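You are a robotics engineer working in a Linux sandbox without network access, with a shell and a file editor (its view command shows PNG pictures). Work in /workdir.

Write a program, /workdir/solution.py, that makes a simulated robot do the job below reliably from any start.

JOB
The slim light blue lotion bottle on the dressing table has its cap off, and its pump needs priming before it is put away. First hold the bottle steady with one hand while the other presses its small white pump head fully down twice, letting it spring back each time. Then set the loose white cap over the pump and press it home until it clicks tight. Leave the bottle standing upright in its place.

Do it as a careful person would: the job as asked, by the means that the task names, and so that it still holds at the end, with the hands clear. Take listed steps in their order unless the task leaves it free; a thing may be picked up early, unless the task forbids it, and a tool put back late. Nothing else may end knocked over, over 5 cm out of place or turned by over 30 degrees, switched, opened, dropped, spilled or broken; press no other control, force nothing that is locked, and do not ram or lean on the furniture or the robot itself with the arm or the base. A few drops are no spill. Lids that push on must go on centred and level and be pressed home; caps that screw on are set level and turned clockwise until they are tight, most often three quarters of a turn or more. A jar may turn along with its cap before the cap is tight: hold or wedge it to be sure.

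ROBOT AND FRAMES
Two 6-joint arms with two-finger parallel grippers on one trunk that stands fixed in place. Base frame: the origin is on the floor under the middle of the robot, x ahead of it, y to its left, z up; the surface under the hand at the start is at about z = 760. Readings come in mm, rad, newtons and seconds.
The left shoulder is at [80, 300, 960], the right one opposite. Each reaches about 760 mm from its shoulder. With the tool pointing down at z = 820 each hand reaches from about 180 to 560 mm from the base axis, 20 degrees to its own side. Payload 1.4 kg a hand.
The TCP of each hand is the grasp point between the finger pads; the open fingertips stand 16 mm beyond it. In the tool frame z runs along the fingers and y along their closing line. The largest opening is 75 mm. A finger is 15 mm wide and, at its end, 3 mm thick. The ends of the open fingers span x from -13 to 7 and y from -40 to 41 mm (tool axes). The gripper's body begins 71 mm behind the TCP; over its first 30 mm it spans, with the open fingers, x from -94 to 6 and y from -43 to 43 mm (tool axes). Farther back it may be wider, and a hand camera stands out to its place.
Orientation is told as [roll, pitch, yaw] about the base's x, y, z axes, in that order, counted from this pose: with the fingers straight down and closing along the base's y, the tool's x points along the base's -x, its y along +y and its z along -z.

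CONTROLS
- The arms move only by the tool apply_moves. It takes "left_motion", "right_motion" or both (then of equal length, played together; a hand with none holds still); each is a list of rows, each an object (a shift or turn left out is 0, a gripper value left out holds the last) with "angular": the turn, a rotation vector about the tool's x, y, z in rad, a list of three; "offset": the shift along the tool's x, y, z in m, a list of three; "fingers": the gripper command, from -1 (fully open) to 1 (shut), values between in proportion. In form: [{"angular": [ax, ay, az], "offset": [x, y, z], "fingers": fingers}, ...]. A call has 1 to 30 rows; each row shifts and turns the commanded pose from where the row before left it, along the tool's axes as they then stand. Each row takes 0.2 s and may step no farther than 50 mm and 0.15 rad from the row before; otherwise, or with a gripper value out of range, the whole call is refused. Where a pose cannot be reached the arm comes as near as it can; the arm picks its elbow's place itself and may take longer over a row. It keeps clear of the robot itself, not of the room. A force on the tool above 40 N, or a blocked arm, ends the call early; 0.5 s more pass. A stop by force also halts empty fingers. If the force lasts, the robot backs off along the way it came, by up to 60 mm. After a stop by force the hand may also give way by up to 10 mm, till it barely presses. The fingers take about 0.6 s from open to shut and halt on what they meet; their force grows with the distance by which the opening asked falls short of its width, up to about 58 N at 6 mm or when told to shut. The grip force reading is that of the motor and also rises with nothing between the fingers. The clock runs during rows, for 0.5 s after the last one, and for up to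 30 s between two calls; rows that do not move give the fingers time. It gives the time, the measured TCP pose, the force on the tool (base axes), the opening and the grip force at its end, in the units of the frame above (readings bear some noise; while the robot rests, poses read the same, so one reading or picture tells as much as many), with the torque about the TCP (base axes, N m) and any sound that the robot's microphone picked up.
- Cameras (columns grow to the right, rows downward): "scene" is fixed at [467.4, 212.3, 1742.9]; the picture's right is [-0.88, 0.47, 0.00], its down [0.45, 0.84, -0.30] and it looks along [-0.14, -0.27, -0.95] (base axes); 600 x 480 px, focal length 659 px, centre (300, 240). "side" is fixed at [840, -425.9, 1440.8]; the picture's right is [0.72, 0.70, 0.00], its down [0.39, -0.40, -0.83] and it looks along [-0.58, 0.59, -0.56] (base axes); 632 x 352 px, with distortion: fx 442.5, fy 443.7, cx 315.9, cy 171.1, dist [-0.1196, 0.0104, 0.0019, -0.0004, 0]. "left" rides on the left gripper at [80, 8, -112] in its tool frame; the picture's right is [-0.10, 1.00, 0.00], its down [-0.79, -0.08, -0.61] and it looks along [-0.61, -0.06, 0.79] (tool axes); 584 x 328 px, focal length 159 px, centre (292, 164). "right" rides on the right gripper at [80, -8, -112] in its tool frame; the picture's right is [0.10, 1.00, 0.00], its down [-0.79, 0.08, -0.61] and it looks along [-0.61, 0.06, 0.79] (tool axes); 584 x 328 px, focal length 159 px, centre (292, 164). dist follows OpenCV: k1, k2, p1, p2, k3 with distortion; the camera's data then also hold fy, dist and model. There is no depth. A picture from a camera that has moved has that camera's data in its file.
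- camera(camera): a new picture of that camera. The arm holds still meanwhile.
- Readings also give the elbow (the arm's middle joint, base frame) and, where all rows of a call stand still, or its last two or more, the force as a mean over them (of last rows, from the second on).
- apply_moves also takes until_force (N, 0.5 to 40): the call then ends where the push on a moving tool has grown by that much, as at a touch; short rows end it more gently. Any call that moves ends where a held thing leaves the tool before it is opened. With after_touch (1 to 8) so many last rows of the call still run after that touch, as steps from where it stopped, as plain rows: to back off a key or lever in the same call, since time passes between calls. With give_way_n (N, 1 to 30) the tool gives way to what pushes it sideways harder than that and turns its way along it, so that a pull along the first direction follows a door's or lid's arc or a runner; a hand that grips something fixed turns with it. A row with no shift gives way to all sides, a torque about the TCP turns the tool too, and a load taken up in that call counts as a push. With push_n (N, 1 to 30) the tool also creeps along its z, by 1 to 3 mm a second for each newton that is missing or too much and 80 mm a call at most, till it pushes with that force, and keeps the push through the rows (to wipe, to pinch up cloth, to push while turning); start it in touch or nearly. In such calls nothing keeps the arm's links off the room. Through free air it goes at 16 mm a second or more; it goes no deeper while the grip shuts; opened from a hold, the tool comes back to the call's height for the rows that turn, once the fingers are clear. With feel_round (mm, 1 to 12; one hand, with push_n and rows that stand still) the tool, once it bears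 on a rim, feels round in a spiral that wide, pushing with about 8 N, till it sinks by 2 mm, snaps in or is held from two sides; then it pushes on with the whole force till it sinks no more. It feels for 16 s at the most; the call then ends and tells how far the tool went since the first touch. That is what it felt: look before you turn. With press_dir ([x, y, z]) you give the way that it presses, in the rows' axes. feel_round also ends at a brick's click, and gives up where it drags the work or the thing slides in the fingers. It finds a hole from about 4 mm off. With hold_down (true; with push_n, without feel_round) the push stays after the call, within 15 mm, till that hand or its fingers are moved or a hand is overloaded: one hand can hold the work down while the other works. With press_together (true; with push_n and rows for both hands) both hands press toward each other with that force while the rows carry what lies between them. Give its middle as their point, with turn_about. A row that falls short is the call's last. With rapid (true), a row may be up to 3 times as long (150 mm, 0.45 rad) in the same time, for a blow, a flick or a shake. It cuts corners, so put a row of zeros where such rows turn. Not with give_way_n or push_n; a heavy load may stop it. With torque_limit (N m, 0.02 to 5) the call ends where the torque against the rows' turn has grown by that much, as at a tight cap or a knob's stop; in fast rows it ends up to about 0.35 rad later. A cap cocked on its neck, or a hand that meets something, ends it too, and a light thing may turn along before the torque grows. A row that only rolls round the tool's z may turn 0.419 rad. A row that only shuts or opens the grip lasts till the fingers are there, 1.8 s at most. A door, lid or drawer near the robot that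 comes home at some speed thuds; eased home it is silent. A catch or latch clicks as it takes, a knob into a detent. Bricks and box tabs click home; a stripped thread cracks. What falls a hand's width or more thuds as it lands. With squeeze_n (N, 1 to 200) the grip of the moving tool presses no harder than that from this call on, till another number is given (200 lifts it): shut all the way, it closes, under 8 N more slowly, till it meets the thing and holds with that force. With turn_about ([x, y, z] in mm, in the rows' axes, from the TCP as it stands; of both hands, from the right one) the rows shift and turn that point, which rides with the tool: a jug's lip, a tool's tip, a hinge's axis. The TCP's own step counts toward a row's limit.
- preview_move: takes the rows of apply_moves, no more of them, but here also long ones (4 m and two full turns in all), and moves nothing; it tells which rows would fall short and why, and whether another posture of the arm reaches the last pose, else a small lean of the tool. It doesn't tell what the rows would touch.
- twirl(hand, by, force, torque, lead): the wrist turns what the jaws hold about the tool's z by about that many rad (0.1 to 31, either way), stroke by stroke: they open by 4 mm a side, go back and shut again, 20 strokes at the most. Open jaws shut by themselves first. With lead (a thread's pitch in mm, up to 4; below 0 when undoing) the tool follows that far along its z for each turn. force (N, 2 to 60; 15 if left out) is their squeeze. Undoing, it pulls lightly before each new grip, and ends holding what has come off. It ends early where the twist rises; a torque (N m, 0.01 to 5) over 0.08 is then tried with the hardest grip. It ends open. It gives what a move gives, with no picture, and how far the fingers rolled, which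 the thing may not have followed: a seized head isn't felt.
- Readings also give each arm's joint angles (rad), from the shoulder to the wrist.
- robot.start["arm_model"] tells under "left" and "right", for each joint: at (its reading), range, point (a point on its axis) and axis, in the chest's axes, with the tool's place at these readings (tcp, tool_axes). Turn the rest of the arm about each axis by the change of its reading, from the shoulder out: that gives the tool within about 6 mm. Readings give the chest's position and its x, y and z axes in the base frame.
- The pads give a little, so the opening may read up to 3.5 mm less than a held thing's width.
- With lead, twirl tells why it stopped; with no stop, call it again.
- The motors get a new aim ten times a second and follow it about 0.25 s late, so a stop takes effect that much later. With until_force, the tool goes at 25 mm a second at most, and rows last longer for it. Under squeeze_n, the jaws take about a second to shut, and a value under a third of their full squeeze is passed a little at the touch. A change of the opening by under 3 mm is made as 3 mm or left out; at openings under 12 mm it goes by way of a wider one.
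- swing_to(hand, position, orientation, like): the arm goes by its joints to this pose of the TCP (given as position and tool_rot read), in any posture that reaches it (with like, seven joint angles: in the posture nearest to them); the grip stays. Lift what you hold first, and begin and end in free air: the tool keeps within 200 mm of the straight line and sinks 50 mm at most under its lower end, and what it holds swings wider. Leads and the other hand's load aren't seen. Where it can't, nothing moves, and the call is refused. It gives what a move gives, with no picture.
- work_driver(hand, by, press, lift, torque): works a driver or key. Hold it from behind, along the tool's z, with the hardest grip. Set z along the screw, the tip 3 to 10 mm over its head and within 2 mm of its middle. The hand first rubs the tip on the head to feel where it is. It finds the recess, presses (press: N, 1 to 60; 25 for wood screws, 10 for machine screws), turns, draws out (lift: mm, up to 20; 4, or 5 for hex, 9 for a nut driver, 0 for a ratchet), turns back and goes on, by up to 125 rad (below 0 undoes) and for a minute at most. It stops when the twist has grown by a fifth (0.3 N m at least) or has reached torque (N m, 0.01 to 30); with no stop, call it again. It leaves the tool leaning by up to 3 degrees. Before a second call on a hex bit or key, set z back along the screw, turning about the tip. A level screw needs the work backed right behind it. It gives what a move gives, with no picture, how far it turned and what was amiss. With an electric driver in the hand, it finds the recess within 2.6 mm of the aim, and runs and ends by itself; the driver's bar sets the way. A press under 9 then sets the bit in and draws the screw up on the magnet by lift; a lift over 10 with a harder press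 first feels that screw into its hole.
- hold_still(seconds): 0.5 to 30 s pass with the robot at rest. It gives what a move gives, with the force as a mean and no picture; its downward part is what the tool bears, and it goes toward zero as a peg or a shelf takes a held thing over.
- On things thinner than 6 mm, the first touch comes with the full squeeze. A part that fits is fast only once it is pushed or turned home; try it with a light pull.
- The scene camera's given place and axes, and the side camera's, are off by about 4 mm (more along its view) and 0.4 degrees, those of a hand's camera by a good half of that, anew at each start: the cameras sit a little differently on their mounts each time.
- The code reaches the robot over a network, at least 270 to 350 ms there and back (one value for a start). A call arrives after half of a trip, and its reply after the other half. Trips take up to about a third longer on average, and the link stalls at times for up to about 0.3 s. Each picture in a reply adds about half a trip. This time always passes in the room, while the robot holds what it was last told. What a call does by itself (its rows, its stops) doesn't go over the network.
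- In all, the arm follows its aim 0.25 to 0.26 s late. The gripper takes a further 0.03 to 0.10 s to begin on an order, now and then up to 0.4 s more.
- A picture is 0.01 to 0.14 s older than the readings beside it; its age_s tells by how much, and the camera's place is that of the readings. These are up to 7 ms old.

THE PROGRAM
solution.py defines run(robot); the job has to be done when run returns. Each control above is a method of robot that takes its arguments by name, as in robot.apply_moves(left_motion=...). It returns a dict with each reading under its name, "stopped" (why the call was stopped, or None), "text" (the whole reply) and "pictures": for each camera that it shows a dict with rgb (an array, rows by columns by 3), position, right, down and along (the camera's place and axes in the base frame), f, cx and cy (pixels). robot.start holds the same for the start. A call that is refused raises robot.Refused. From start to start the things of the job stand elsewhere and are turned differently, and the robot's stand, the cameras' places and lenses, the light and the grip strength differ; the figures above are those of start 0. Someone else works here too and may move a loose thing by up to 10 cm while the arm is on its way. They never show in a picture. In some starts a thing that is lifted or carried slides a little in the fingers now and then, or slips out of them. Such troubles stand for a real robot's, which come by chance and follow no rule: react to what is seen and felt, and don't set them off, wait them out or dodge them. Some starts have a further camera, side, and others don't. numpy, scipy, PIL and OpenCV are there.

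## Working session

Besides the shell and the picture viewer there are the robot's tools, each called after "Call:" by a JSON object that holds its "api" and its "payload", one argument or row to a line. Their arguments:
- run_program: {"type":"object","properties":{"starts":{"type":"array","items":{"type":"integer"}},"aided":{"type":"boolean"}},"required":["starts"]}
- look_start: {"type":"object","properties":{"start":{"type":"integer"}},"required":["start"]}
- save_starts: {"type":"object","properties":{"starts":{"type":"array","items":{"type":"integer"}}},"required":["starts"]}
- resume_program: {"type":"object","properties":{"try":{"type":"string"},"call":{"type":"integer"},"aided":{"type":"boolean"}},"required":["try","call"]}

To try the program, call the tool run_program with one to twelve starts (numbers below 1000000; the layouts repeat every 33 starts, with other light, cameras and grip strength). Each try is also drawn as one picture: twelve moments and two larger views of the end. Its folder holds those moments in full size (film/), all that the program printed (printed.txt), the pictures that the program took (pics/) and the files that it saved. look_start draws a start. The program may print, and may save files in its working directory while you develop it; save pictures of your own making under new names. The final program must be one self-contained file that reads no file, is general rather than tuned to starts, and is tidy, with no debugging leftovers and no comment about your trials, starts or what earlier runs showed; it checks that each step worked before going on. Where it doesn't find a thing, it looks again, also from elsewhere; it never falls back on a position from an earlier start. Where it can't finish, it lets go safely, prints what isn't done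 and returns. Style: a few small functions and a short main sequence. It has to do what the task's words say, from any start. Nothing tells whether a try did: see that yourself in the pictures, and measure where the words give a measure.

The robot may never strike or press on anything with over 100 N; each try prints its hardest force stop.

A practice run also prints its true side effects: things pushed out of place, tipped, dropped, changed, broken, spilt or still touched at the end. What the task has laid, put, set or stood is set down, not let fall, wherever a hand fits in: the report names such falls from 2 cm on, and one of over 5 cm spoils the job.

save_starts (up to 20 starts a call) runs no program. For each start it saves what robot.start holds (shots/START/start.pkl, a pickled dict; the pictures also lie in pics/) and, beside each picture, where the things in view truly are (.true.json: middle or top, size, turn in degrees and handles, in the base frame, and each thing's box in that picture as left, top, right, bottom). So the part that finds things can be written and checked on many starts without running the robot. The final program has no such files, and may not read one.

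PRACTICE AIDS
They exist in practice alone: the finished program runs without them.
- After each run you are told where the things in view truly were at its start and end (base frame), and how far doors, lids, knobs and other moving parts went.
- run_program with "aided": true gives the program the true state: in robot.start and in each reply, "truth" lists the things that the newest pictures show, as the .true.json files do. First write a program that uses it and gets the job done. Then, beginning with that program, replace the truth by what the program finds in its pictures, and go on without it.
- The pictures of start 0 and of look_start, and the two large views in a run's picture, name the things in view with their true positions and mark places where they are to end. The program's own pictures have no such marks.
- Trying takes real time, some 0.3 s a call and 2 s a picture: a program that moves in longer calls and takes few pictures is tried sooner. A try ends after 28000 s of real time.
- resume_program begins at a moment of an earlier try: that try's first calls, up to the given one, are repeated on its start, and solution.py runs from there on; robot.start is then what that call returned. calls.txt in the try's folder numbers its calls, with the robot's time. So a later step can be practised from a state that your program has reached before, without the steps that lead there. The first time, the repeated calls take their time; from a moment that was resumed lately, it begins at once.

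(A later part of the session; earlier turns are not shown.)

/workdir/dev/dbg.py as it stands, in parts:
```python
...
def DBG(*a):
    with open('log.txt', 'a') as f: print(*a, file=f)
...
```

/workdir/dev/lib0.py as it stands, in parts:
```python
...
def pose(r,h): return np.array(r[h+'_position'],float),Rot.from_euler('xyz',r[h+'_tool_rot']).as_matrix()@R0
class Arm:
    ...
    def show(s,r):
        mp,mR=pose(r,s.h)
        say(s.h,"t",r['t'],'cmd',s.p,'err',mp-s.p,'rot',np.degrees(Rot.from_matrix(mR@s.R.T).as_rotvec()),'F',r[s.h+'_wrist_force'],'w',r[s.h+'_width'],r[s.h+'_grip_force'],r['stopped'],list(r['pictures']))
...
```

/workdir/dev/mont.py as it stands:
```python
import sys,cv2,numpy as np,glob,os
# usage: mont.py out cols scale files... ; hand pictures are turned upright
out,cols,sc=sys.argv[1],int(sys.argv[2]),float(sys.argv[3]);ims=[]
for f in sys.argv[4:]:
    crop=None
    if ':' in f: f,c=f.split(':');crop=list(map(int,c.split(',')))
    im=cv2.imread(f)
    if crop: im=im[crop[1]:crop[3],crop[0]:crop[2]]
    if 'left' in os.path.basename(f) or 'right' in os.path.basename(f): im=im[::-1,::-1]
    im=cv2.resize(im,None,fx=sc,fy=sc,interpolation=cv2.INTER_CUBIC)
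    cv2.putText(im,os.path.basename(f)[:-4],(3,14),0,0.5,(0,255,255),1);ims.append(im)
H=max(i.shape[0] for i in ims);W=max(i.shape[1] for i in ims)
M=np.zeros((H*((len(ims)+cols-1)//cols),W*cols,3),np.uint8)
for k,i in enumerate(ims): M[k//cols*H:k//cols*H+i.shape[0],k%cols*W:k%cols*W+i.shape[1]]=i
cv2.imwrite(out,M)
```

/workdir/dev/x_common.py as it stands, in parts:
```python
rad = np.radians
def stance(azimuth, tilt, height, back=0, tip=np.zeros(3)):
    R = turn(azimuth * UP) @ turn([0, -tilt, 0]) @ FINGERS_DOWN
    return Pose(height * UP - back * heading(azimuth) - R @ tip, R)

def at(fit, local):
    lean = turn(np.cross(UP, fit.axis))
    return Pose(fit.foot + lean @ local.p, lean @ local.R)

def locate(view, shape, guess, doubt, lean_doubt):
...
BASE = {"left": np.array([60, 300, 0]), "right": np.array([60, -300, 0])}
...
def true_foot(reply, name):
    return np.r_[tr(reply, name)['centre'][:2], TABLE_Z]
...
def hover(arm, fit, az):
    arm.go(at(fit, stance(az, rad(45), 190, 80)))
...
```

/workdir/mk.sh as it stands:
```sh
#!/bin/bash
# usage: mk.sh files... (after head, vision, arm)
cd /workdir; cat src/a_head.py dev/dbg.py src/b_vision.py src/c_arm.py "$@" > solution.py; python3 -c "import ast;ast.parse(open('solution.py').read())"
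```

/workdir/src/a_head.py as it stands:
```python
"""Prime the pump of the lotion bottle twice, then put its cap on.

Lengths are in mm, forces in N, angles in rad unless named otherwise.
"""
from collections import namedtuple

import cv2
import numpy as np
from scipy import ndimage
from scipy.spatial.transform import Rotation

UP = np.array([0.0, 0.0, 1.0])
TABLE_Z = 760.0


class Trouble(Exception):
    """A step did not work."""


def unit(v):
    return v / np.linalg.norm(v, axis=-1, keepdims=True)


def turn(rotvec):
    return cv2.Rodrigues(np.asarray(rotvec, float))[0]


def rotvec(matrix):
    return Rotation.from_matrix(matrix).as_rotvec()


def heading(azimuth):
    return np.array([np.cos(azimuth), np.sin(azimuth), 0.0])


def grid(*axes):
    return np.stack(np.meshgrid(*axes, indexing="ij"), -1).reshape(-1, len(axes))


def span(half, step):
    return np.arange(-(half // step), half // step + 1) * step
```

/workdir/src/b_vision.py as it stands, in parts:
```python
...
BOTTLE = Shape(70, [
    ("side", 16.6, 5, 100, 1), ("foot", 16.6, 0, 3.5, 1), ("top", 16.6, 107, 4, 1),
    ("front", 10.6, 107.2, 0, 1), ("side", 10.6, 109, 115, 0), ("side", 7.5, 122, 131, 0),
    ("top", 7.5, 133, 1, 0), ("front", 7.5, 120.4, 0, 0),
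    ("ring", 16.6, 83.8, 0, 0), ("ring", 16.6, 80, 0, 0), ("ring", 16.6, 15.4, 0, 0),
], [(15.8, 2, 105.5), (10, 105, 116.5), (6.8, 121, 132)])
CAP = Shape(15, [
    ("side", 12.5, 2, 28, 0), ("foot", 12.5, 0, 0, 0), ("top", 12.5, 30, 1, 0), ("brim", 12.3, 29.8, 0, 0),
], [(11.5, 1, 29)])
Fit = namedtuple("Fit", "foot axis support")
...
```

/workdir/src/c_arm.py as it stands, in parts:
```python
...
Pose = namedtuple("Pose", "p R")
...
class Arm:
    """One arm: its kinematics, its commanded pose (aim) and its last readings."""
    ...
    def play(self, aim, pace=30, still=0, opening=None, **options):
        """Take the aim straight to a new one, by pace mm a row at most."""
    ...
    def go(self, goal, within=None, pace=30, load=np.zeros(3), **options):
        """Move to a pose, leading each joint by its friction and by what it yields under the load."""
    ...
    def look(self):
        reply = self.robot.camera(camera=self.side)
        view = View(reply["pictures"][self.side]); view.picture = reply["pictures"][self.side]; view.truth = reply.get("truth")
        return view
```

```bash
cd /workdir; d=$(ls -d runs/* | tail -1); cat $d/log.txt | sed 's/  */ /g' | cut -c1-330; python3 dev/show.py $d
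```

```text
go left [394.5 300.3 987.1] err [ 0.1 -0.2 4.4] [ 0. -0.8 -0. ] F [-1.7 -0.6 -2.2] w 75.0 t 1.6
go right [ 397.4 -302.5 984.4] err [ 0.5 -0.3 3.2] [ 0. -0.8 -0. ] F [-6.5 -0.3 -3. ] w 75.0 t 3.3
go right [421.6 -36.2 950. ] err [-1. 1.3 0.2] [ 0.3 -0.1 0.2] F [-0.8 -0.7 2.1] w 75.0 t 6.5
locate bottle 0.77 coarse [0.7 2.1 3.3] fine [ 1. 4.3 -0.7] -> [450.7 45.4 762.6] [-0.9 -0.4] 0.93
go right [430.1 -7.2 876.9] err [-0.8 0.2 0. ] [ 0.2 0.3 -0. ] F [0.1 0.4 4.6] w 75.0 t 9.4
locate bottle 0.93 coarse [-3. -9.5 -0.6] fine [0.9 1.8 1.4] -> [448.6 37.6 763.4] [-0.4 1.3] 0.71
go right [441.1 20.9 853.7] err [ 0.7 0.1 -0.4] [-0.2 0. 0. ] F [-3.5 -2.5 2.5] w 75.0 t 11.2
locate bottle 0.88 coarse [-2.4 0.7 -0. ] fine [2.3 5.1 0.7] -> [448.6 43.5 764.1] [-1.3 0.4] 0.92
go right [445. 39.4 850. ] err [0.5 0.4 1.1] [ 0.1 -0.3 -0.2] F [-1. -2.3 4. ] w 75.0 t 13.2
locate bottle 0.89 coarse [0. 0. 0.] fine [-0.2 0.6 0.1] -> [448.4 44.1 764.2] [-1.3 0.1] 0.85
grip 32.8 27.2 [444.9 39.2 849. ]
locate bottle 0.86 coarse [0. 0. 0.] fine [ 0. -0.1 0.3] -> [448.4 44. 764.5] [-1.9 0.5] 0.91
go left [403.1 104.5 950. ] err [-0.1 -2.1 6.5] [-0.6 -0.8 -0.3] F [0.5 0.9 0.2] w 0.0 t 22.2
locate bottle 0.64 coarse [-7.4 0.3 -6.7] fine [0.6 0.8 1.3] -> [442.2 40.1 754.7] [1.1 1.6] 0.71
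go left [420.5 80.3 925.8] err [ 1.1 -0.9 0.8] [-0.1 -0.3 0.1] F [-6.3 3.5 -1.8] w 0.0 t 24.4
locate bottle 0.6 coarse [-0.5 -0.4 0.1] fine [1. 2.2 1.3] -> [442.7 41.9 756.1] [1.7 1.3] 0.7
go left [445.3 48.3 913.7] err [ 3.1 -1.6 1.7] [ 0. -0.2 0.2] F [-7.2 4.9 -1.8] w 0.0 t 26.8
go left [445.3 48.3 913.7] err [ 0.8 -0.4 1.3] [-0.2 -0.5 0. ] F [-3.4 1.4 -1.5] w 0.0 t 27.9
go left [445.3 48.3 913.7] err [-0.7 -0.5 0.9] [-0.1 -0.1 -0. ] F [ 4.1 -2.2 0.3] w 0.0 t 28.9
locate bottle 0.59 coarse [ 2.1 1.3 -0.1] fine [-0.2 -0.5 1.1] -> [444.6 42.7 757.1] [1.7 1.1] 0.7
go left [447.3 48.4 911.8] err [ 0.9 0. -0.5] [-0.1 -0.1 -0.2] F [-4.5 3.1 1.2] w 0.0 t 30.4
go left [447.1 48.3 904.8] err [-1. 0.1 -1.3] [ 0.3 0.3 -0.2] F [0.2 0. 3.2] w 0.0 t 33.1
F 0 tip [ 0.9 -0.1 -0.7] [1.13, -0.35, 2.79] holder [445.2 39.4 848.9] [ 0. -1.2 1.2] [('face lotion bottle', [448.0, 40.0, 818.0], None), ('face lotion bottle pump', [447.0, 40.0, 887.0], None), ('face lotion bottle cap', [490.0, 100.0, 775.0], None)]
go left [447.1 48.3 904.8] err [-0.2 0.3 0.1] [-0. 0.1 -0.1] F [-3.8 1.8 5.3] w 0.0 t 35.7
F 5 tip [ 0.1 -0.3 -2.1] [-3.94, 2.82, 4.39] holder [445.3 39.4 848.9] [-0.9 -1.4 1.5] [('face lotion bottle', [448.0, 40.0, 818.0], None), ('face lotion bottle pump', [448.0, 40.0, 886.0], None), ('face lotion bottle cap', [490.0, 100.0, 775.0], None)]
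go left [447.1 48.3 904.8] err [-0.1 -0.6 1.7] [-0.3 -0. -0. ] F [-2.6 1.3 7.8] w 0.0 t 38.3
F 10 tip [ 0. 0.6 -3.7] [-1.98, 1.33, 7.95] holder [445.3 39.4 848.9] [-1.4 -1.2 1.5] [('face lotion bottle', [448.0, 40.0, 818.0], None), ('face lotion bottle pump', [448.0, 40.0, 885.0], None), ('face lotion bottle cap', [490.0, 100.0, 775.0], None)]
go left [447.1 48.3 904.8] err [ 1.1 -1.6 4.4] [-0.6 -0.2 -0. ] F [ 0.6 -1. 12.1] w 0.0 t 40.7
F 15 tip [-1.2 1.6 -6.4] [1.01, -0.04, 12.33] holder [445.4 39.4 848.9] [-0.9 -1.2 1.3] [('face lotion bottle', [448.0, 40.0, 818.0], None), ('face lotion bottle pump', [448.0, 40.0, 883.0], None), ('face lotion bottle cap', [490.0, 100.0, 775.0], None)]
go left [447.1 48.3 904.8] err [ 1.3 -2.6 5.9] [-0.9 -0.5 -0.1] F [-0.1 0. 15.4] w 0.0 t 43.2
F 20 tip [-1.4 2.6 -7.9] [-0.27, -0.05, 14.99] holder [445.4 39.4 848.9] [-0.7 -1.2 1.6] [('face lotion bottle', [448.0, 40.0, 818.0], None), ('face lotion bottle pump', [448.0, 40.0, 883.0], None), ('face lotion bottle cap', [490.0, 100.0, 775.0], None)]
go left [447.1 48.3 904.8] err [ 3.2 -3.5 8.5] [-1.2 -0.9 -0. ] F [-1.9 0.1 19.6] w 0.0 t 46.0
F 25 tip [ -3.3 3.5 -10.5] [-1.3, 0.14, 19.74] holder [445.5 39.4 848.8] [-0.8 0.3 1.2] [('face lotion bottle', [448.0, 40.0, 818.0], None), ('face lotion bottle pump', [448.0, 40.0, 883.0], None), ('face lotion bottle cap', [490.0, 100.0, 775.0], None)]
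go left [447.1 48.3 904.8] err [ 3.7 -3.8 10.7] [-1.5 -1.1 -0.2] F [ 1.9 -0.5 23. ] w 0.0 t 48.2
F 28 tip [ -3.8 3.8 -12.7] [2.46, -0.69, 22.68] holder [445.6 39.3 848.8] [-1.1 -0.5 2.1] [('face lotion bottle', [448.0, 40.0, 818.0], None), ('face lotion bottle pump', [448.0, 40.0, 883.0], None), ('face lotion bottle cap', [490.0, 100.0, 775.0], None)]
[{'name': 'face lotion bottle', 'centre': [448.0, 40.0, 818.0], 'size': [34.0, 34.0, 116.0], 'yaw': 99.0, 'tilt': 0, 'foot_top_z': [760.0, 876.0]}, {'name': 'face lotion bottle pump', 'centre': [448.0, 40.0, 883.0], 'handles': [[448.0, 40.0, 889.0]], 'moves': 'slides', 'axis': [0.01, 0.0, -1.0], 'now': 4.0, 'shut_open': [0.0, 4.
go left [447.3 48.4 911.8] err [ 0.4 -0.7 2. ] [-0.1 -0.3 -0.1] F [ 3.3 -1.5 -1.2] w 0.0 t 52.1
go left [404.4 111.9 947.1] err [-2.2 -0.3 -0.2] [-0.1 0.3 -0.1] F [ 5.3 -3.1 1.3] w 0.0 t 54.0
```

View /tmp/m.png

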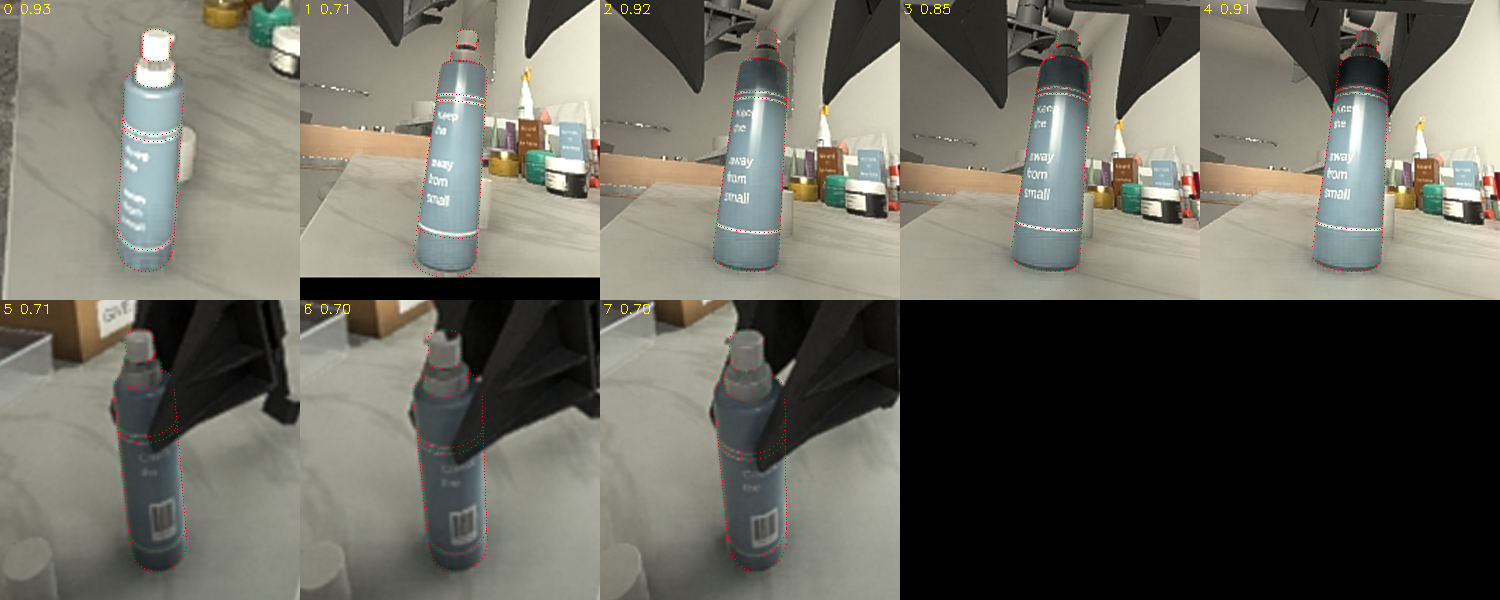

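```bash
cd /workdir; ls runs/010_start1/pics/*.png | tr '\n' ' '; P=runs/010_start1/pics; python3 dev/mont.py /tmp/m.png 4 4 $P/023_right.png:255,155,345,245 $P/028_right.png:255,155,345,245 $P/032_right.png:255,155,345,245 $P/038_right.png:255,155,345,245 $P/024_left.png:240,105,330,195 $P/039_left.png:240,105,330,195 $P/041_right.png:255,155,345,245
```

```text
runs/010_start1/pics/000_left.png runs/010_start1/pics/000_right.png runs/010_start1/pics/000_scene.png runs/010_start1/pics/000_side.png runs/010_start1/pics/005_right.png runs/010_start1/pics/007_right.png runs/010_start1/pics/009_right.png runs/010_start1/pics/012_right.png runs/010_start1/pics/015_right.png runs/010_start1/pics/018_left.png runs/010_start1/pics/021_left.png runs/010_start1/pics/026_left.png runs/010_start1/pics/028_right.png runs/010_start1/pics/029_left.png runs/010_start1/pics/032_right.png runs/010_start1/pics/034_right.png runs/010_start1/pics/037_right.png runs/010_start1/pics/039_right.png runs/010_start1/pics/041_right.png runs/010_start1/pics/044_right.png runs/010_start1/pics/046_right.png runs/010_start1/pics/047_left.png runs/010_start1/pics/050_right.png [ WARN:0@0.008] global loadsave.cpp:275 findDecoder imread_('runs/010_start1/pics/023_right.png'): can't open/read file: check file path/integrity
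Traceback (most recent call last):
  File "/workdir/dev/mont.py", line 8, in <module>
    if crop: im=im[crop[1]:crop[3],crop[0]:crop[2]]
                ~~^^^^^^^^^^^^^^^^^^^^^^^^^^^^^^^^^
TypeError: 'NoneType' object is not subscriptable
```

View /tmp/m.png

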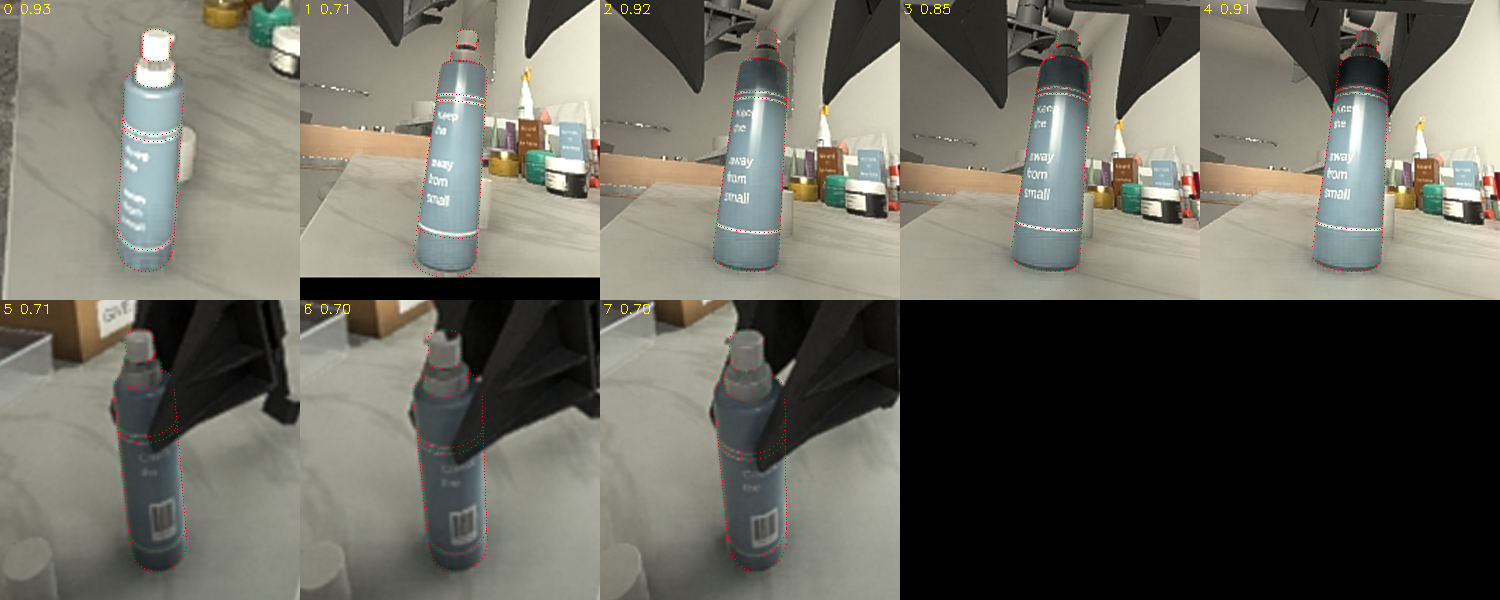

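```bash
cd /workdir; P=runs/010_start1/pics; python3 dev/mont.py /tmp/m.png 4 4 $P/028_right.png:255,155,345,245 $P/034_right.png:255,155,345,245 $P/039_right.png:255,155,345,245 $P/046_right.png:255,155,345,245 $P/029_left.png:240,105,330,195 $P/047_left.png:240,105,330,195 $P/050_right.png:255,155,345,245
```

```text
(no output)
```

View /tmp/m.png

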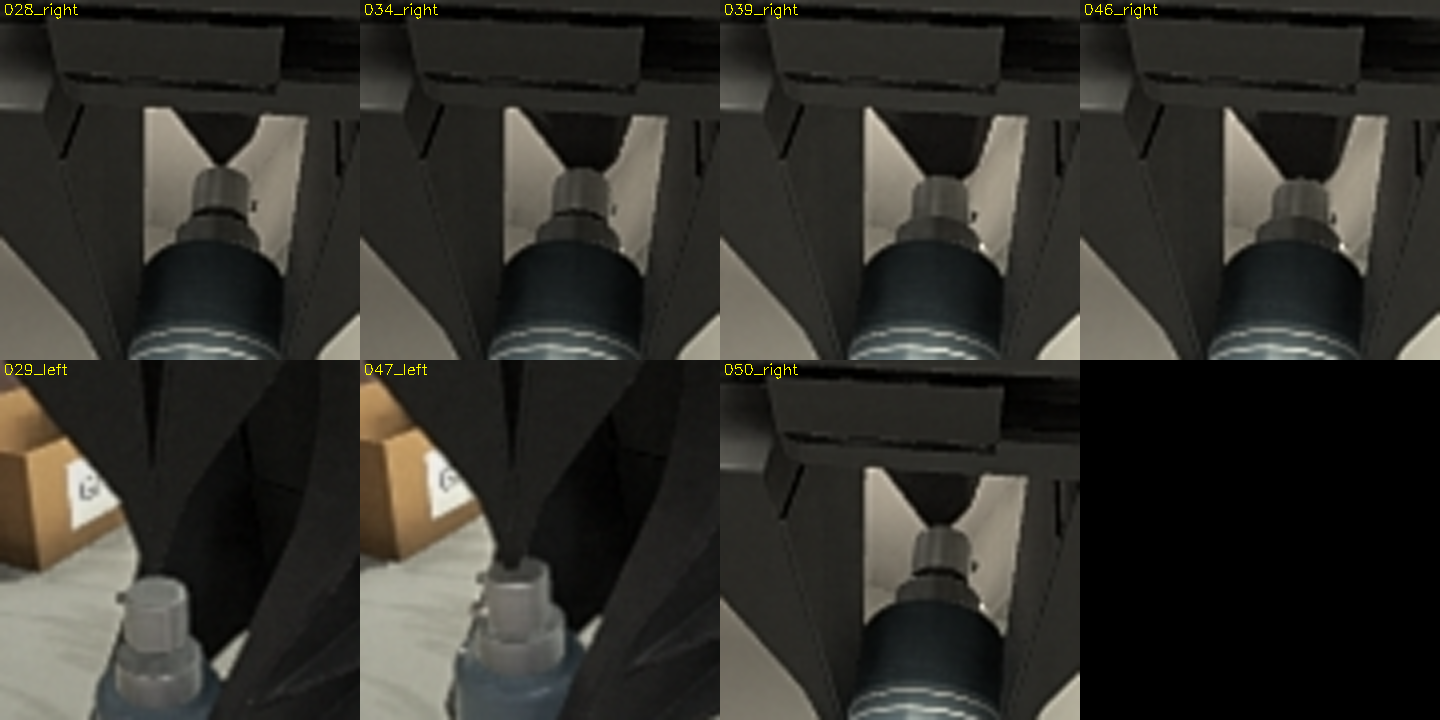

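```bash
cd /workdir; cat >> dev/x_common.py <<'EOF'
def state(truth):
    d = {t['name']: t for t in truth}; o = []
    for n in ('face lotion bottle', 'face lotion bottle pump', 'face lotion bottle cap'):
        if n in d: o.append(f"{n[-4:]} {d[n]['centre']} " + (f"now {d[n]['now']}" if 'now' in d[n] else f"tilt {d[n].get('tilt')}"))
    return ' | '.join(o)
def heard(reply):
    return [l for l in reply['text'].split('\n') if not l.startswith(('left', 'right', 'chest', 't:'))]
def pick(W, foot, cap, az, th, squeeze=20):
    b = Fit(foot, UP, 1); c = Fit(cap, UP, 1)
    W.go(at(c, stance(az, rad(40), 170, 110)), opening=50); v = W.look()
    b = locate(v, BOTTLE, b, 40, 0.06)
    c = locate(v, CAP, Fit(cap + b.foot - foot, b.axis, 1), 15, 0.002)
    W.go(at(c, stance(az, th, 60, 35))); c = locate(W.look(), CAP, c, 15, 0.002)
    W.go(at(c, stance(az, th, 33, 8)), 2.5, pace=10); c = locate(W.look(), CAP, c, 8, 0.002)
    W.go(at(c, stance(az, th, 24, 0)), 1.5, pace=10); c = locate(W.look(), CAP, c, 4, 0.002)
    W.play(W.aim, still=6, opening=0, squeeze_n=squeeze); DBG('grip', W.width, W.reply[W.side + '_grip_force'], W.pose.p)
    c = locate(W.look(), CAP, c, 4, 0.002)
    held = Pose((c.foot - W.pose.p) @ W.pose.R, c.axis @ W.pose.R); DBG('held', held)
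    W.go(at(c, stance(az, th, 190, 0)))
    return b, held
def in_hand(W, v, held, lean=0.03):
    c = locate(v, CAP, Fit(W.pose.p + W.pose.R @ held.p, W.pose.R @ held.R, 1), 3, lean)
    held = Pose((c.foot - W.pose.p) @ W.pose.R, c.axis @ W.pose.R); DBG('held', held.p, np.degrees(held.R))
    return c, held
EOF
cat > dev/e4.py <<'EOF'
def run(robot):
    arms = {s: Arm(robot, s) for s in BASE}
    foot = true_foot(robot.start, 'face lotion bottle'); cap = true_foot(robot.start, 'face lotion bottle cap')
    W, H = arms["left"], arms["right"]
    for a in arms.values(): a.go(Pose(a.pose.p + 100 * UP, a.pose.R))
    th = rad(42)
    b, held = pick(W, foot, cap, rad(-35), th)
    c, held = in_hand(W, W.look(), held)
    azw, azh = rad(-50), rad(45)
    hb = Fit(foot, UP, 1)
    hover(H, hb, azh); hb = locate(H.look(), BOTTLE, hb, 40, 0.06)
    H.go(at(hb, stance(azh, rad(62), 150, 80))); hb = locate(H.look(), BOTTLE, hb, 20, 0.04)
    W.go(at(b, stance(azw, th, 160, 40, held.p))); b = locate(W.look(), BOTTLE, b, 20, 0.03)
    W.go(at(b, stance(azw, th, 142, 0, held.p)), 1.5, pace=10)
    for i in range(2):
        v = W.look(); b = locate(v, BOTTLE, b, 5, 0.02); c, held = in_hand(W, v, held)
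        DBG('W sees', c.foot - b.foot - ((c.foot - b.foot) @ b.axis) * b.axis, (c.foot - b.foot) @ b.axis, state(v.truth))
        v = H.look(); hb = locate(v, BOTTLE, hb, 5, 0.02); hc = locate(v, CAP, Fit(hb.foot + 140 * hb.axis, hb.axis, 1), 8, 0.03)
        DBG('H sees', hc.foot - hb.foot - ((hc.foot - hb.foot) @ hb.axis) * hb.axis, (hc.foot - hb.foot) @ hb.axis, state(v.truth))
        W.go(at(b, stance(azw, th, 138, 0, held.p)), 1, pace=10)
    for z in (130, 122, 116, 112, 108):
        W.go(at(b, stance(azw, th, z, 0, held.p)), pace=5, still=2); v = H.look(); DBG(z, state(v.truth), heard(W.reply))
    for F in (5, 10, 15, 20, 25, 30):
        W.go(at(b, stance(azw, th, 104, 0, held.p)), pace=8, load=-F * b.axis, still=2); v = H.look(); DBG('F', F, state(v.truth), heard(W.reply))
        if 'click' in W.reply['text']: break
    W.look()
    W.go(at(b, stance(azw, th, 107, 0, held.p)), pace=15); W.play(W.aim, opening=60, still=4); DBG(state(H.look().truth))
    hover(W, b, azw); DBG(state(H.look().truth))
EOF
./mk.sh dev/x_common.py dev/e4.py; cat > last.sh <<'EOF'
#!/bin/bash
cd /workdir; d=$(ls -d runs/* | tail -1); cat $d/log.txt | sed 's/  */ /g; s/\[ /[/g; s/ \]/]/g' | cut -c1-${1:-300}; python3 dev/show.py $d
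EOF
chmod +x last.sh
```

```text
(no output)
```

Call:
{"api": "run_program", "payload": {
  "starts": [3],
  "aided": true
}}

```text
start 3: the program ran to its end; ended at 78 s after 61 calls; force stops 0; side effects: none; picture: runs/011_start3/film.png
truly, at the start (base frame, mm): face lotion bottle middle [432.0, -73.0, 818.0], turned 90.0 degrees; face lotion bottle pump middle [432.0, -73.0, 886.0], slid to -0.0 (shut 0.0, open 4.0); honey cream jar lid middle [625.0, 365.0, 797.0], turned -75.0 degrees; honey cream jar middle [625.0, 365.0, 780.0], turned -75.0 degrees; face lotion bottle cap middle [440.0, 50.0, 775.0], turned -90.0 degrees; aloe cream jar lid middle [660.0, 280.0, 803.0], turned -15.0 degrees; expired clay mask jar lid middle [640.0, 190.0, 798.0], turned -90.0 degrees; aloe cream jar middle [660.0, 280.0, 782.0], turned -15.0 degrees; expired clay mask jar middle [640.0, 190.0, 781.0], turned -90.0 degrees; shea butter jar lid middle [678.0, 339.0, 795.0], turned -16.0 degrees; shea butter jar middle [678.0, 339.0, 779.0], turned -16.0 degrees; sleep cream jar lid middle [660.0, 445.0, 797.0], turned -132.0 degrees; lip balm stick cap middle [640.0, 110.0, 816.0], turned -90.0 degrees; give-away box middle [700.0, -320.0, 805.0], turned -92.0 degrees; lip balm stick middle [640.0, 110.0, 792.0], turned -90.0 degrees; enzyme mask jar lid middle [702.0, 244.0, 783.0], turned 5.0 degrees
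truly, at the end (base frame, mm): face lotion bottle middle [424.0, -63.0, 818.0], turned 89.0 degrees; face lotion bottle pump middle [424.0, -63.0, 886.0], slid to -0.0 (shut 0.0, open 4.0); face lotion bottle cap middle [424.0, -63.0, 883.0], turned -119.0 degrees; lip balm stick cap middle [640.0, 110.0, 816.0], turned -90.0 degrees; lip balm stick cap middle [660.0, 60.0, 816.0], turned -70.0 degrees; lip balm stick middle [640.0, 110.0, 792.0], turned -90.0 degrees; lip balm stick middle [660.0, 60.0, 792.0], turned -70.0 degrees; square bin middle [690.0, -80.0, 787.0], turned -87.0 degrees; expired clay mask jar lid middle [640.0, 190.0, 798.0], turned -90.0 degrees; expired clay mask jar middle [640.0, 190.0, 781.0], turned -90.0 degrees; cooling gel jar lid middle [717.0, 57.0, 798.0], turned -22.0 degrees; cooling gel jar middle [717.0, 57.0, 780.0], turned -22.0 degrees; give-away box middle [700.0, -320.0, 805.0], turned -92.0 degrees; lip salve pot lid middle [705.0, 130.0, 777.0], turned -60.0 degrees; lip salve pot middle [705.0, 130.0, 769.0], turned -60.0 degrees; travel bottle cap middle [770.0, 70.0, 835.0], turned -90.0 degrees
truly, parts that move: face lotion bottle pump slides from 0 (shut) to 4 (open) mm: -0 at the start, -0 to -0 on the way, -0 at the end
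```

```bash
cd /workdir; ./last.sh
```

```text
go left [397.1 298.2 983.9] err [1.7 0.1 6.4] [-0. -1. 0.] F [-4.7 0.1 -4.5] w 74.9 t 1.5
go right [398.9 -302.7 984.6] err [0.6 -0.6 4.7] [0. -0.7 0.1] F [-2.4 0.4 -2.9] w 74.9 t 3.2
go left [349.9 113.1 930.] err [0.9 -0.5 -1.3] [0.2 0.1 0.1] F [5.2 -2.4 1.3] w 50.0 t 5.6
locate bottle 0.63 coarse [-3. -2.1 0.1] fine [4.6 -7.3 -6.8] -> [433.7 -82.4 753.3] [0.3 -4.4] 0.81
locate cap 0.58 coarse [-1.4 7. 9.3] fine [2. -1.4 -2.1] -> [442.3 46.1 760.5] [0.3 -4.4] 0.7
go left [413.9 61.6 822.] err [2.8 -1.4 1.5] [-0.2 -0.3 0.] F [-5.3 5. 1.9] w 50.0 t 8.3
locate cap 0.56 coarse [-1.1 -0.6 -1.1] fine [-2.4 1.9 1.4] -> [438.8 47.4 760.8] [0.3 -4.3] 0.74
go left [432.4 49.5 794.] err [1.9 -1. 1.7] [-0.2 -0.2 0.] F [-4.4 3.1 2.9] w 50.0 t 10.5
go left [432.4 49.5 794.] err [-0.6 0.5 -0.8] [0.1 0.1 0.1] F [-1. 1.3 -0.6] w 50.0 t 11.6
locate cap 0.48 coarse [0.4 1.3 -1.] fine [3.5 -2.7 -1.8] -> [442.7 46. 757.9] [0.3 -4.3] 0.63
go left [442.8 44.1 781.9] err [0.4 -1.9 1.3] [-0.1 -0.1 -0.2] F [-4.5 2.5 2.] w 50.0 t 13.5
go left [442.8 44.1 781.9] err [-1. 0.8 -1.5] [-0. 0. -0.1] F [-3.3 1.2 -2.4] w 50.0 t 14.6
go left [442.8 44.1 781.9] err [-2.1 0.4 -1.2] [0.2 0.4 -0.2] F [2.2 -2.5 0.] w 50.0 t 15.6
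go left [442.8 44.1 781.9] err [0.9 -0.2 0.7] [-0.1 0.1 0.2] F [1.2 0.1 -0.9] w 50.0 t 16.7
locate cap 0.53 coarse [-0.7 -0.9 -0.1] fine [-1.8 2.1 1.5] -> [440.1 47.1 759.3] [0.3 -4.3] 0.67
grip 24.5 16.7 [440.7 45.1 780.3]
locate cap 0.41 coarse [-0.5 -1.2 1.1] fine [-3.1 3.5 1.2] -> [436.5 49.4 761.6] [0.3 -4.3] 0.58
held Pose(p=array([16.4, -0. , 10.9]), R=array([-0.7, 0. , -0.7]))
go left [437.6 35.1 951.] err [-1.2 -1.2 2.7] [-0.1 -0.3 0.1] F [-0.8 2. -3.1] w 24.5 t 24.0
locate cap 0.47 coarse [0. 0. 0.] fine [1.7 -1.7 -0.] -> [436.3 38.8 929.5] [-1.3 -3.9] 0.87
held [14.5 -0.4 12.4] [-37. -0.7 -43.8]
go right [375.4 -129.6 950.] err [-1.2 0. -0.9] [0.3 0.2 0.4] F [5.7 2.2 1.6] w 74.9 t 27.3
locate bottle 0.79 coarse [8. 10.8 20.1] fine [1.8 4.4 -1.6] -> [441.9 -57.8 778.4] [-3.4 -1.3] 0.89
go right [376.6 -117.9 923.5] err [-1.4 0.2 -0.9] [0.1 -0. 0.1] F [-0.1 0.4 3.5] w 74.9 t 29.6
locate bottle 0.86 coarse [-6.1 -6.4 6.2] fine [0.5 0.8 -1.4] -> [436.3 -63.4 783.2] [-4. -1.8] 0.84
go left [410.8 -67.1 934.1] err [-1.7 0.4 0.8] [-0.1 -0.1 -0.4] F [-4.4 4.3 -0.5] w 24.5 t 31.8
locate bottle 0.66 coarse [4. 3. 0.2] fine [-4.6 4.2 9.4] -> [433.1 -75.2 762.9] [-1.3 -0.2] 0.74
go left [431.5 -77.3 923.8] err [1.4 -0.3 0.3] [-0.2 -0.2 -0.] F [2. -4. 1.8] w 24.5 t 33.8
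locate bottle 0.7 coarse [2. 1.5 0.] fine [0.6 0.9 -0.1] -> [435.7 -72.8 762.9] [-1.5 -0.1] 0.77
locate cap 0.43 coarse [-0.1 0.3 -1.2] fine [1.2 -0.8 0.2] -> [429.5 -75.7 903.5] [-3.2 0.6] 0.89
held [14.5 -0. 13.8] [-36.7 -1. -44.]
W sees [-2.6 -2.6 -0.1] 140.78396653300567 ttle [432.0, -73.0, 818.0] tilt 0 | pump [432.0, -73.0, 886.0] now -0.0 | cap [428.0, -74.0, 916.0] tilt 3
locate bottle 0.89 coarse [0. 0. 0.] fine [0. 0.2 -0.1] -> [436.3 -63.2 783.1] [-3.8 -1.7] 0.82
locate cap 0.39 coarse [-1.5 0.7 2.3] fine [-7.1 -9.3 -1.6] -> [418.4 -76. 923.5] [-6.3 0.1] 0.71
H sees [-8.4 -8.5 -0.8] 141.58222021333975 ttle [432.0, -73.0, 818.0] tilt 0 | pump [432.0, -73.0, 886.0] now -0.0 | cap [428.0, -74.0, 916.0] tilt 3
go left [432.7 -74.3 920.8] err [0.5 0.5 0.5] [-0.2 -0. 0.] F [2.8 -3.3 0.9] w 24.5 t 36.3
locate bottle 0.7 coarse [0. 0. 0.] fine [0.3 -0.1 0.2] -> [436. -72.9 763.] [-1.6 0.] 0.72
locate cap 0.5 coarse [0. 0. 0.] fine [-0.5 0. -0.3] -> [431.3 -73.5 900.] [-3.5 1.] 0.88
held [14.9 -0.4 13.8] [-36.6 -0.7 -44.1]
W sees [-0.8 -0.7 -0.] 137.07094937319397 ttle [432.0, -73.0, 818.0] tilt 0 | pump [432.0, -73.0, 886.0] now -0.0 | cap [430.0, -72.0, 913.0] tilt 3
locate bottle 0.89 coarse [0. 0. 0.] fine [-0.3 -0.1 -0.2] -> [436. -63.3 782.9] [-3.8 -1.6] 0.82
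locate cap 0.23 coarse [-1.8 0.5 4.7] fine [-5.7 -8. -3.5] -> [419.2 -74.7 923.7] [-6.7 0.3] 0.64
H sees [-7.4 -7.5 -0.7] 141.89435924154972 ttle [432.0, -73.0, 818.0] tilt 0 | pump [432.0, -73.0, 886.0] now -0.0 | cap [430.0, -72.0, 913.0] tilt 3
go left [432.9 -74. 921.3] err [0.8 -0.3 2.] [-0.4 -0.3 -0.1] F [3.6 -5.9 -0.1] w 24.5 t 38.5
go left [432.9 -74. 921.3] err [0.1 0.3 1.6] [-0.1 -0. 0.] F [4.4 -4.9 0.3] w 24.5 t 39.5
go left [432.9 -74. 921.3] err [0.2 0.3 0.2] [0.1 0.1 -0.] F [1.8 -2.6 -0.5] w 24.5 t 40.6
go left [433.1 -74. 913.3] err [0.4 0.1 -2.6] [0.1 0.1 -0.1] F [-2.1 -0.1 1.9] w 24.5 t 42.8
130 ttle [432.0, -73.0, 818.0] tilt 0 | pump [432.0, -73.0, 886.0] now -0.0 | cap [431.0, -71.0, 909.0] tilt 4 []
go left [433.4 -74. 905.3] err [-0.1 0.8 -3.] [0.1 0.1 -0.1] F [0.8 -0.4 2.] w 24.5 t 45.0
122 ttle [432.0, -73.0, 818.0] tilt 0 | pump [432.0, -73.0, 886.0] now -0.0 | cap [431.0, -72.0, 902.0] tilt 4 []
go left [433.5 -74. 899.3] err [0. 0.2 -2.3] [0.1 0.1 -0.1] F [-0.7 -0.1 1.2] w 24.5 t 47.1
116 ttle [432.0, -73.0, 818.0] tilt 0 | pump [432.0, -73.0, 886.0] now -0.0 | cap [432.0, -71.0, 895.0] tilt 4 []
go left [433.6 -74. 895.3] err [0.3 0.2 -2.5] [0.1 0.1 -0.1] F [-0.2 -0.3 2.4] w 24.5 t 49.2
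112 ttle [432.0, -73.0, 818.0] tilt 0 | pump [432.0, -73.0, 886.0] now -0.0 | cap [431.0, -71.0, 891.0] tilt 4 []
go left [433.8 -74. 891.3] err [-1.2 1.7 -6.5] [0.6 0.5 -0.1] F [-1.5 -0.1 1.4] w 24.5 t 51.2
108 ttle [433.0, -73.0, 818.0] tilt 1 | pump [434.0, -74.0, 887.0] now -0.0 | cap [433.0, -73.0, 891.0] tilt 4 []
go left [433.9 -74. 887.3] err [2.3 -0.6 -0.] [-0.1 -0.5 0.1] F [-1.8 0.8 5.8] w 24.5 t 54.1
F 5 ttle [431.0, -72.0, 818.0] tilt 1 | pump [431.0, -71.0, 887.0] now -0.0 | cap [430.0, -71.0, 882.0] tilt 2 ['heard: snap']
go left [433.9 -74. 887.3] err [1.8 -0. 1.6] [0.2 -0.3 0.2] F [-2.7 1.2 10.1] w 24.5 t 56.9
F 10 ttle [432.0, -73.0, 818.0] tilt 1 | pump [432.0, -72.0, 887.0] now -0.0 | cap [432.0, -72.0, 882.0] tilt 2 []
go left [433.9 -74. 887.3] err [2.8 -0.1 3.8] [-0.2 -0.9 0.4] F [-2.1 -0.3 12.7] w 24.5 t 59.6
F 15 ttle [432.0, -73.0, 818.0] tilt 0 | pump [432.0, -73.0, 886.0] now -0.0 | cap [432.0, -73.0, 882.0] tilt 0 []
go left [433.9 -74. 887.3] err [3.7 -0.8 5.5] [-0.3 -1.2 0.5] F [-1. -1.1 17.] w 24.5 t 62.4
F 20 ttle [432.0, -73.0, 818.0] tilt 0 | pump [432.0, -73.0, 886.0] now -0.0 | cap [432.0, -73.0, 882.0] tilt 0 []
go left [433.9 -74. 887.3] err [5.5 -2.5 9.8] [-1. -1.8 0.2] F [0. -1. 20.9] w 24.5 t 65.0
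F 25 ttle [432.0, -73.0, 818.0] tilt 0 | pump [432.0, -72.0, 886.0] now -0.0 | cap [432.0, -72.0, 882.0] tilt 0 []
go left [433.9 -74. 887.3] err [6.6 -3.9 16.2] [-1.4 -2.2 0.3] F [0.4 -1.8 23.4] w 24.5 t 67.7
F 30 ttle [432.0, -72.0, 818.0] tilt 1 | pump [432.0, -72.0, 886.0] now -0.0 | cap [432.0, -72.0, 882.0] tilt 0 []
go left [433.8 -74. 890.3] err [-0.2 -0.7 -6.8] [0.4 0.5 -0.] F [-3.8 4.4 -0.2] w 24.5 t 72.7
ttle [424.0, -61.0, 818.0] tilt 1 | pump [424.0, -60.0, 887.0] now -0.0 | cap [424.0, -59.0, 884.0] tilt 4
go left [379.1 -11.5 951.4] err [-0.6 1.6 -3.] [0.3 0.2 -0.3] F [4.5 -5.8 0.2] w 60.5 t 76.9
ttle [424.0, -63.0, 818.0] tilt 0 | pump [424.0, -63.0, 886.0] now -0.0 | cap [424.0, -63.0, 883.0] tilt 0
```

View /tmp/m.png

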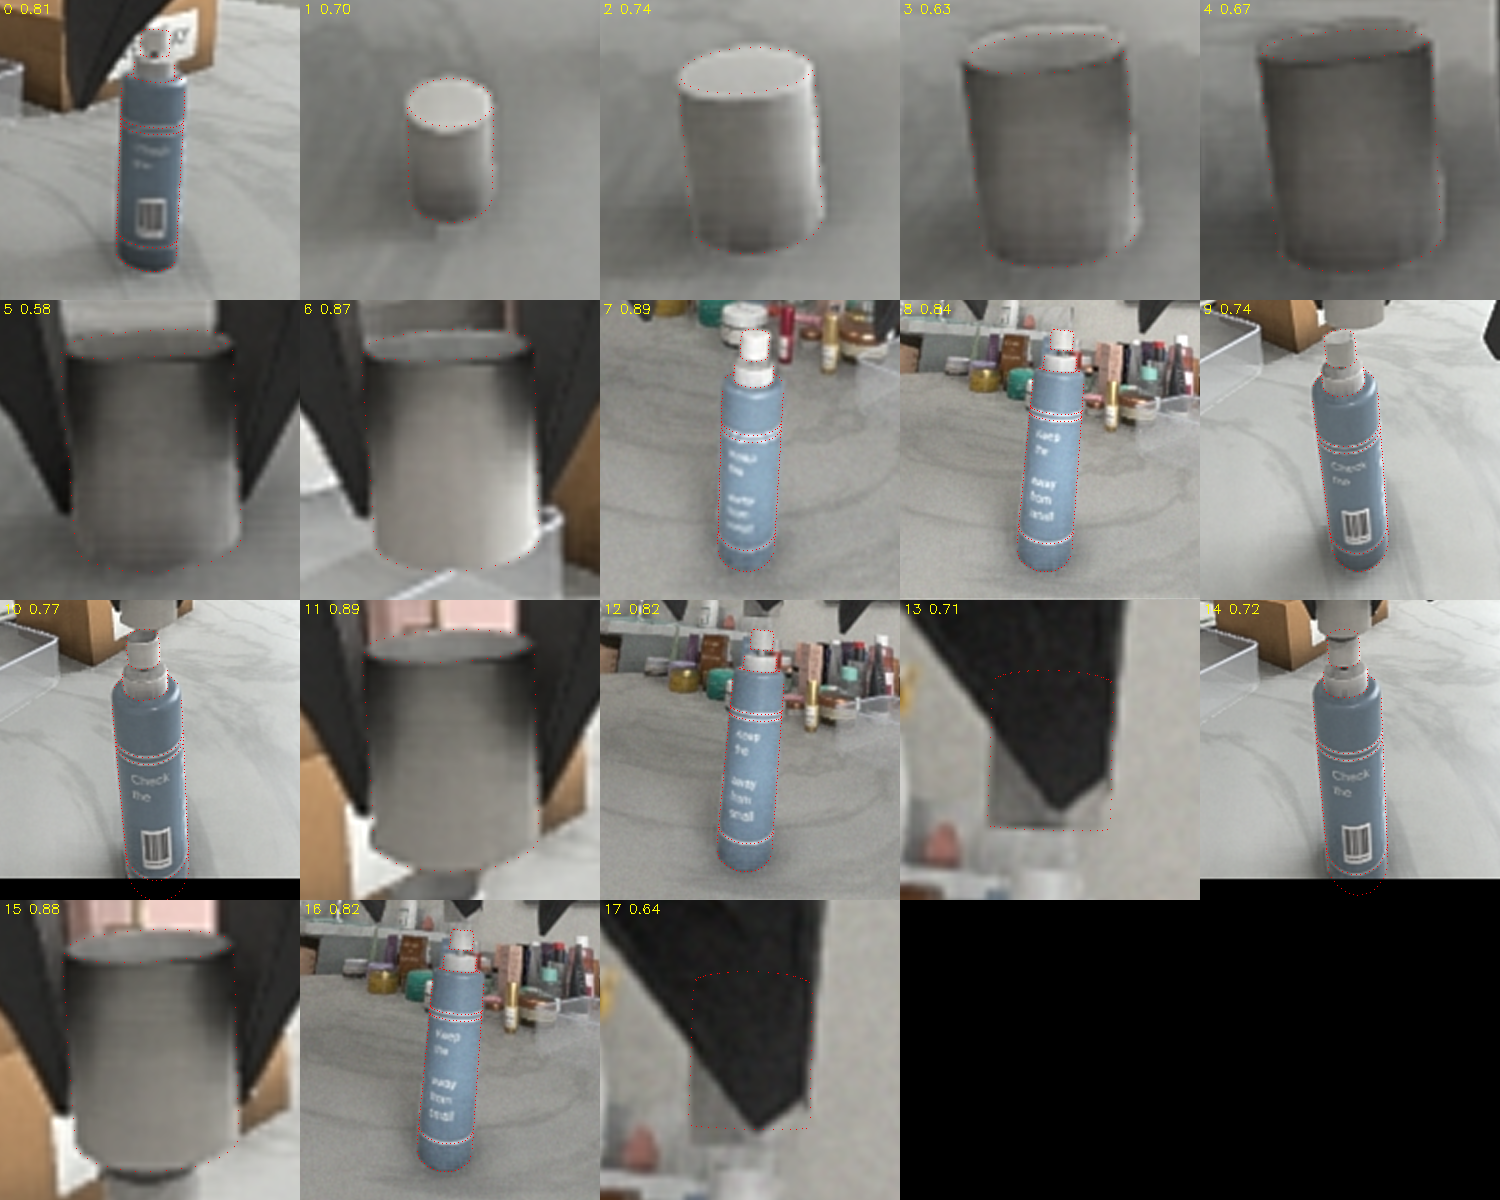

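```bash
cd /workdir; ls runs/011_start3 runs/011_start3/pics | tr '\n' ' '; tail -22 runs/011_start3/calls.txt | cut -c1-220; P=runs/011_start3/pics; python3 dev/mont.py /tmp/m.png 4 3 $(ls $P/*_right.png | tail -11 | sed 's/$/:240,70,360,220/') $(ls $P/*_left.png | tail -1 | sed 's/$/:230,70,350,220/')
```

```text
runs/011_start3: calls.txt film film.png keep.pkl log.txt pics printed.txt solution.py  runs/011_start3/pics: 000_left.json 000_left.png 000_right.json 000_right.png 000_scene.json 000_scene.png 000_side.json 000_side.png 005_left.json 005_left.png 007_left.json 007_left.png 011_left.json 011_left.png 017_left.json 017_left.png 019_left.json 019_left.png 022_left.json 022_left.png 025_right.json 025_right.png 027_right.json 027_right.png 029_left.json 029_left.png 032_left.json 032_left.png 033_right.json 033_right.png 035_left.json 035_left.png 036_right.json 036_right.png 042_right.json 042_right.png 045_right.json 045_right.png 047_right.json 047_right.png 049_right.json 049_right.png 052_right.json 052_right.png 054_right.json 054_right.png 057_right.json 057_right.png 059_right.json 059_right.png 062_right.json 062_right.png 064_right.json 064_right.png 067_right.json 067_right.png 068_left.json 068_left.png 072_right.json 072_right.png 074_right.json 074_right.png 40 49.2 s apply_moves
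41 49.5 s camera
42 51.2 s apply_moves
43 51.5 s camera
44 54.1 s apply_moves
45 54.5 s camera
46 56.9 s apply_moves
47 57.2 s camera
48 59.6 s apply_moves
49 60.0 s camera
50 62.4 s apply_moves
51 62.8 s camera
52 65.0 s apply_moves
53 65.3 s camera
54 67.7 s apply_moves
55 68.1 s camera
56 68.6 s camera
57 72.7 s apply_moves
58 74.7 s apply_moves
59 75.1 s camera
60 76.9 s apply_moves
61 77.2 s camera
```

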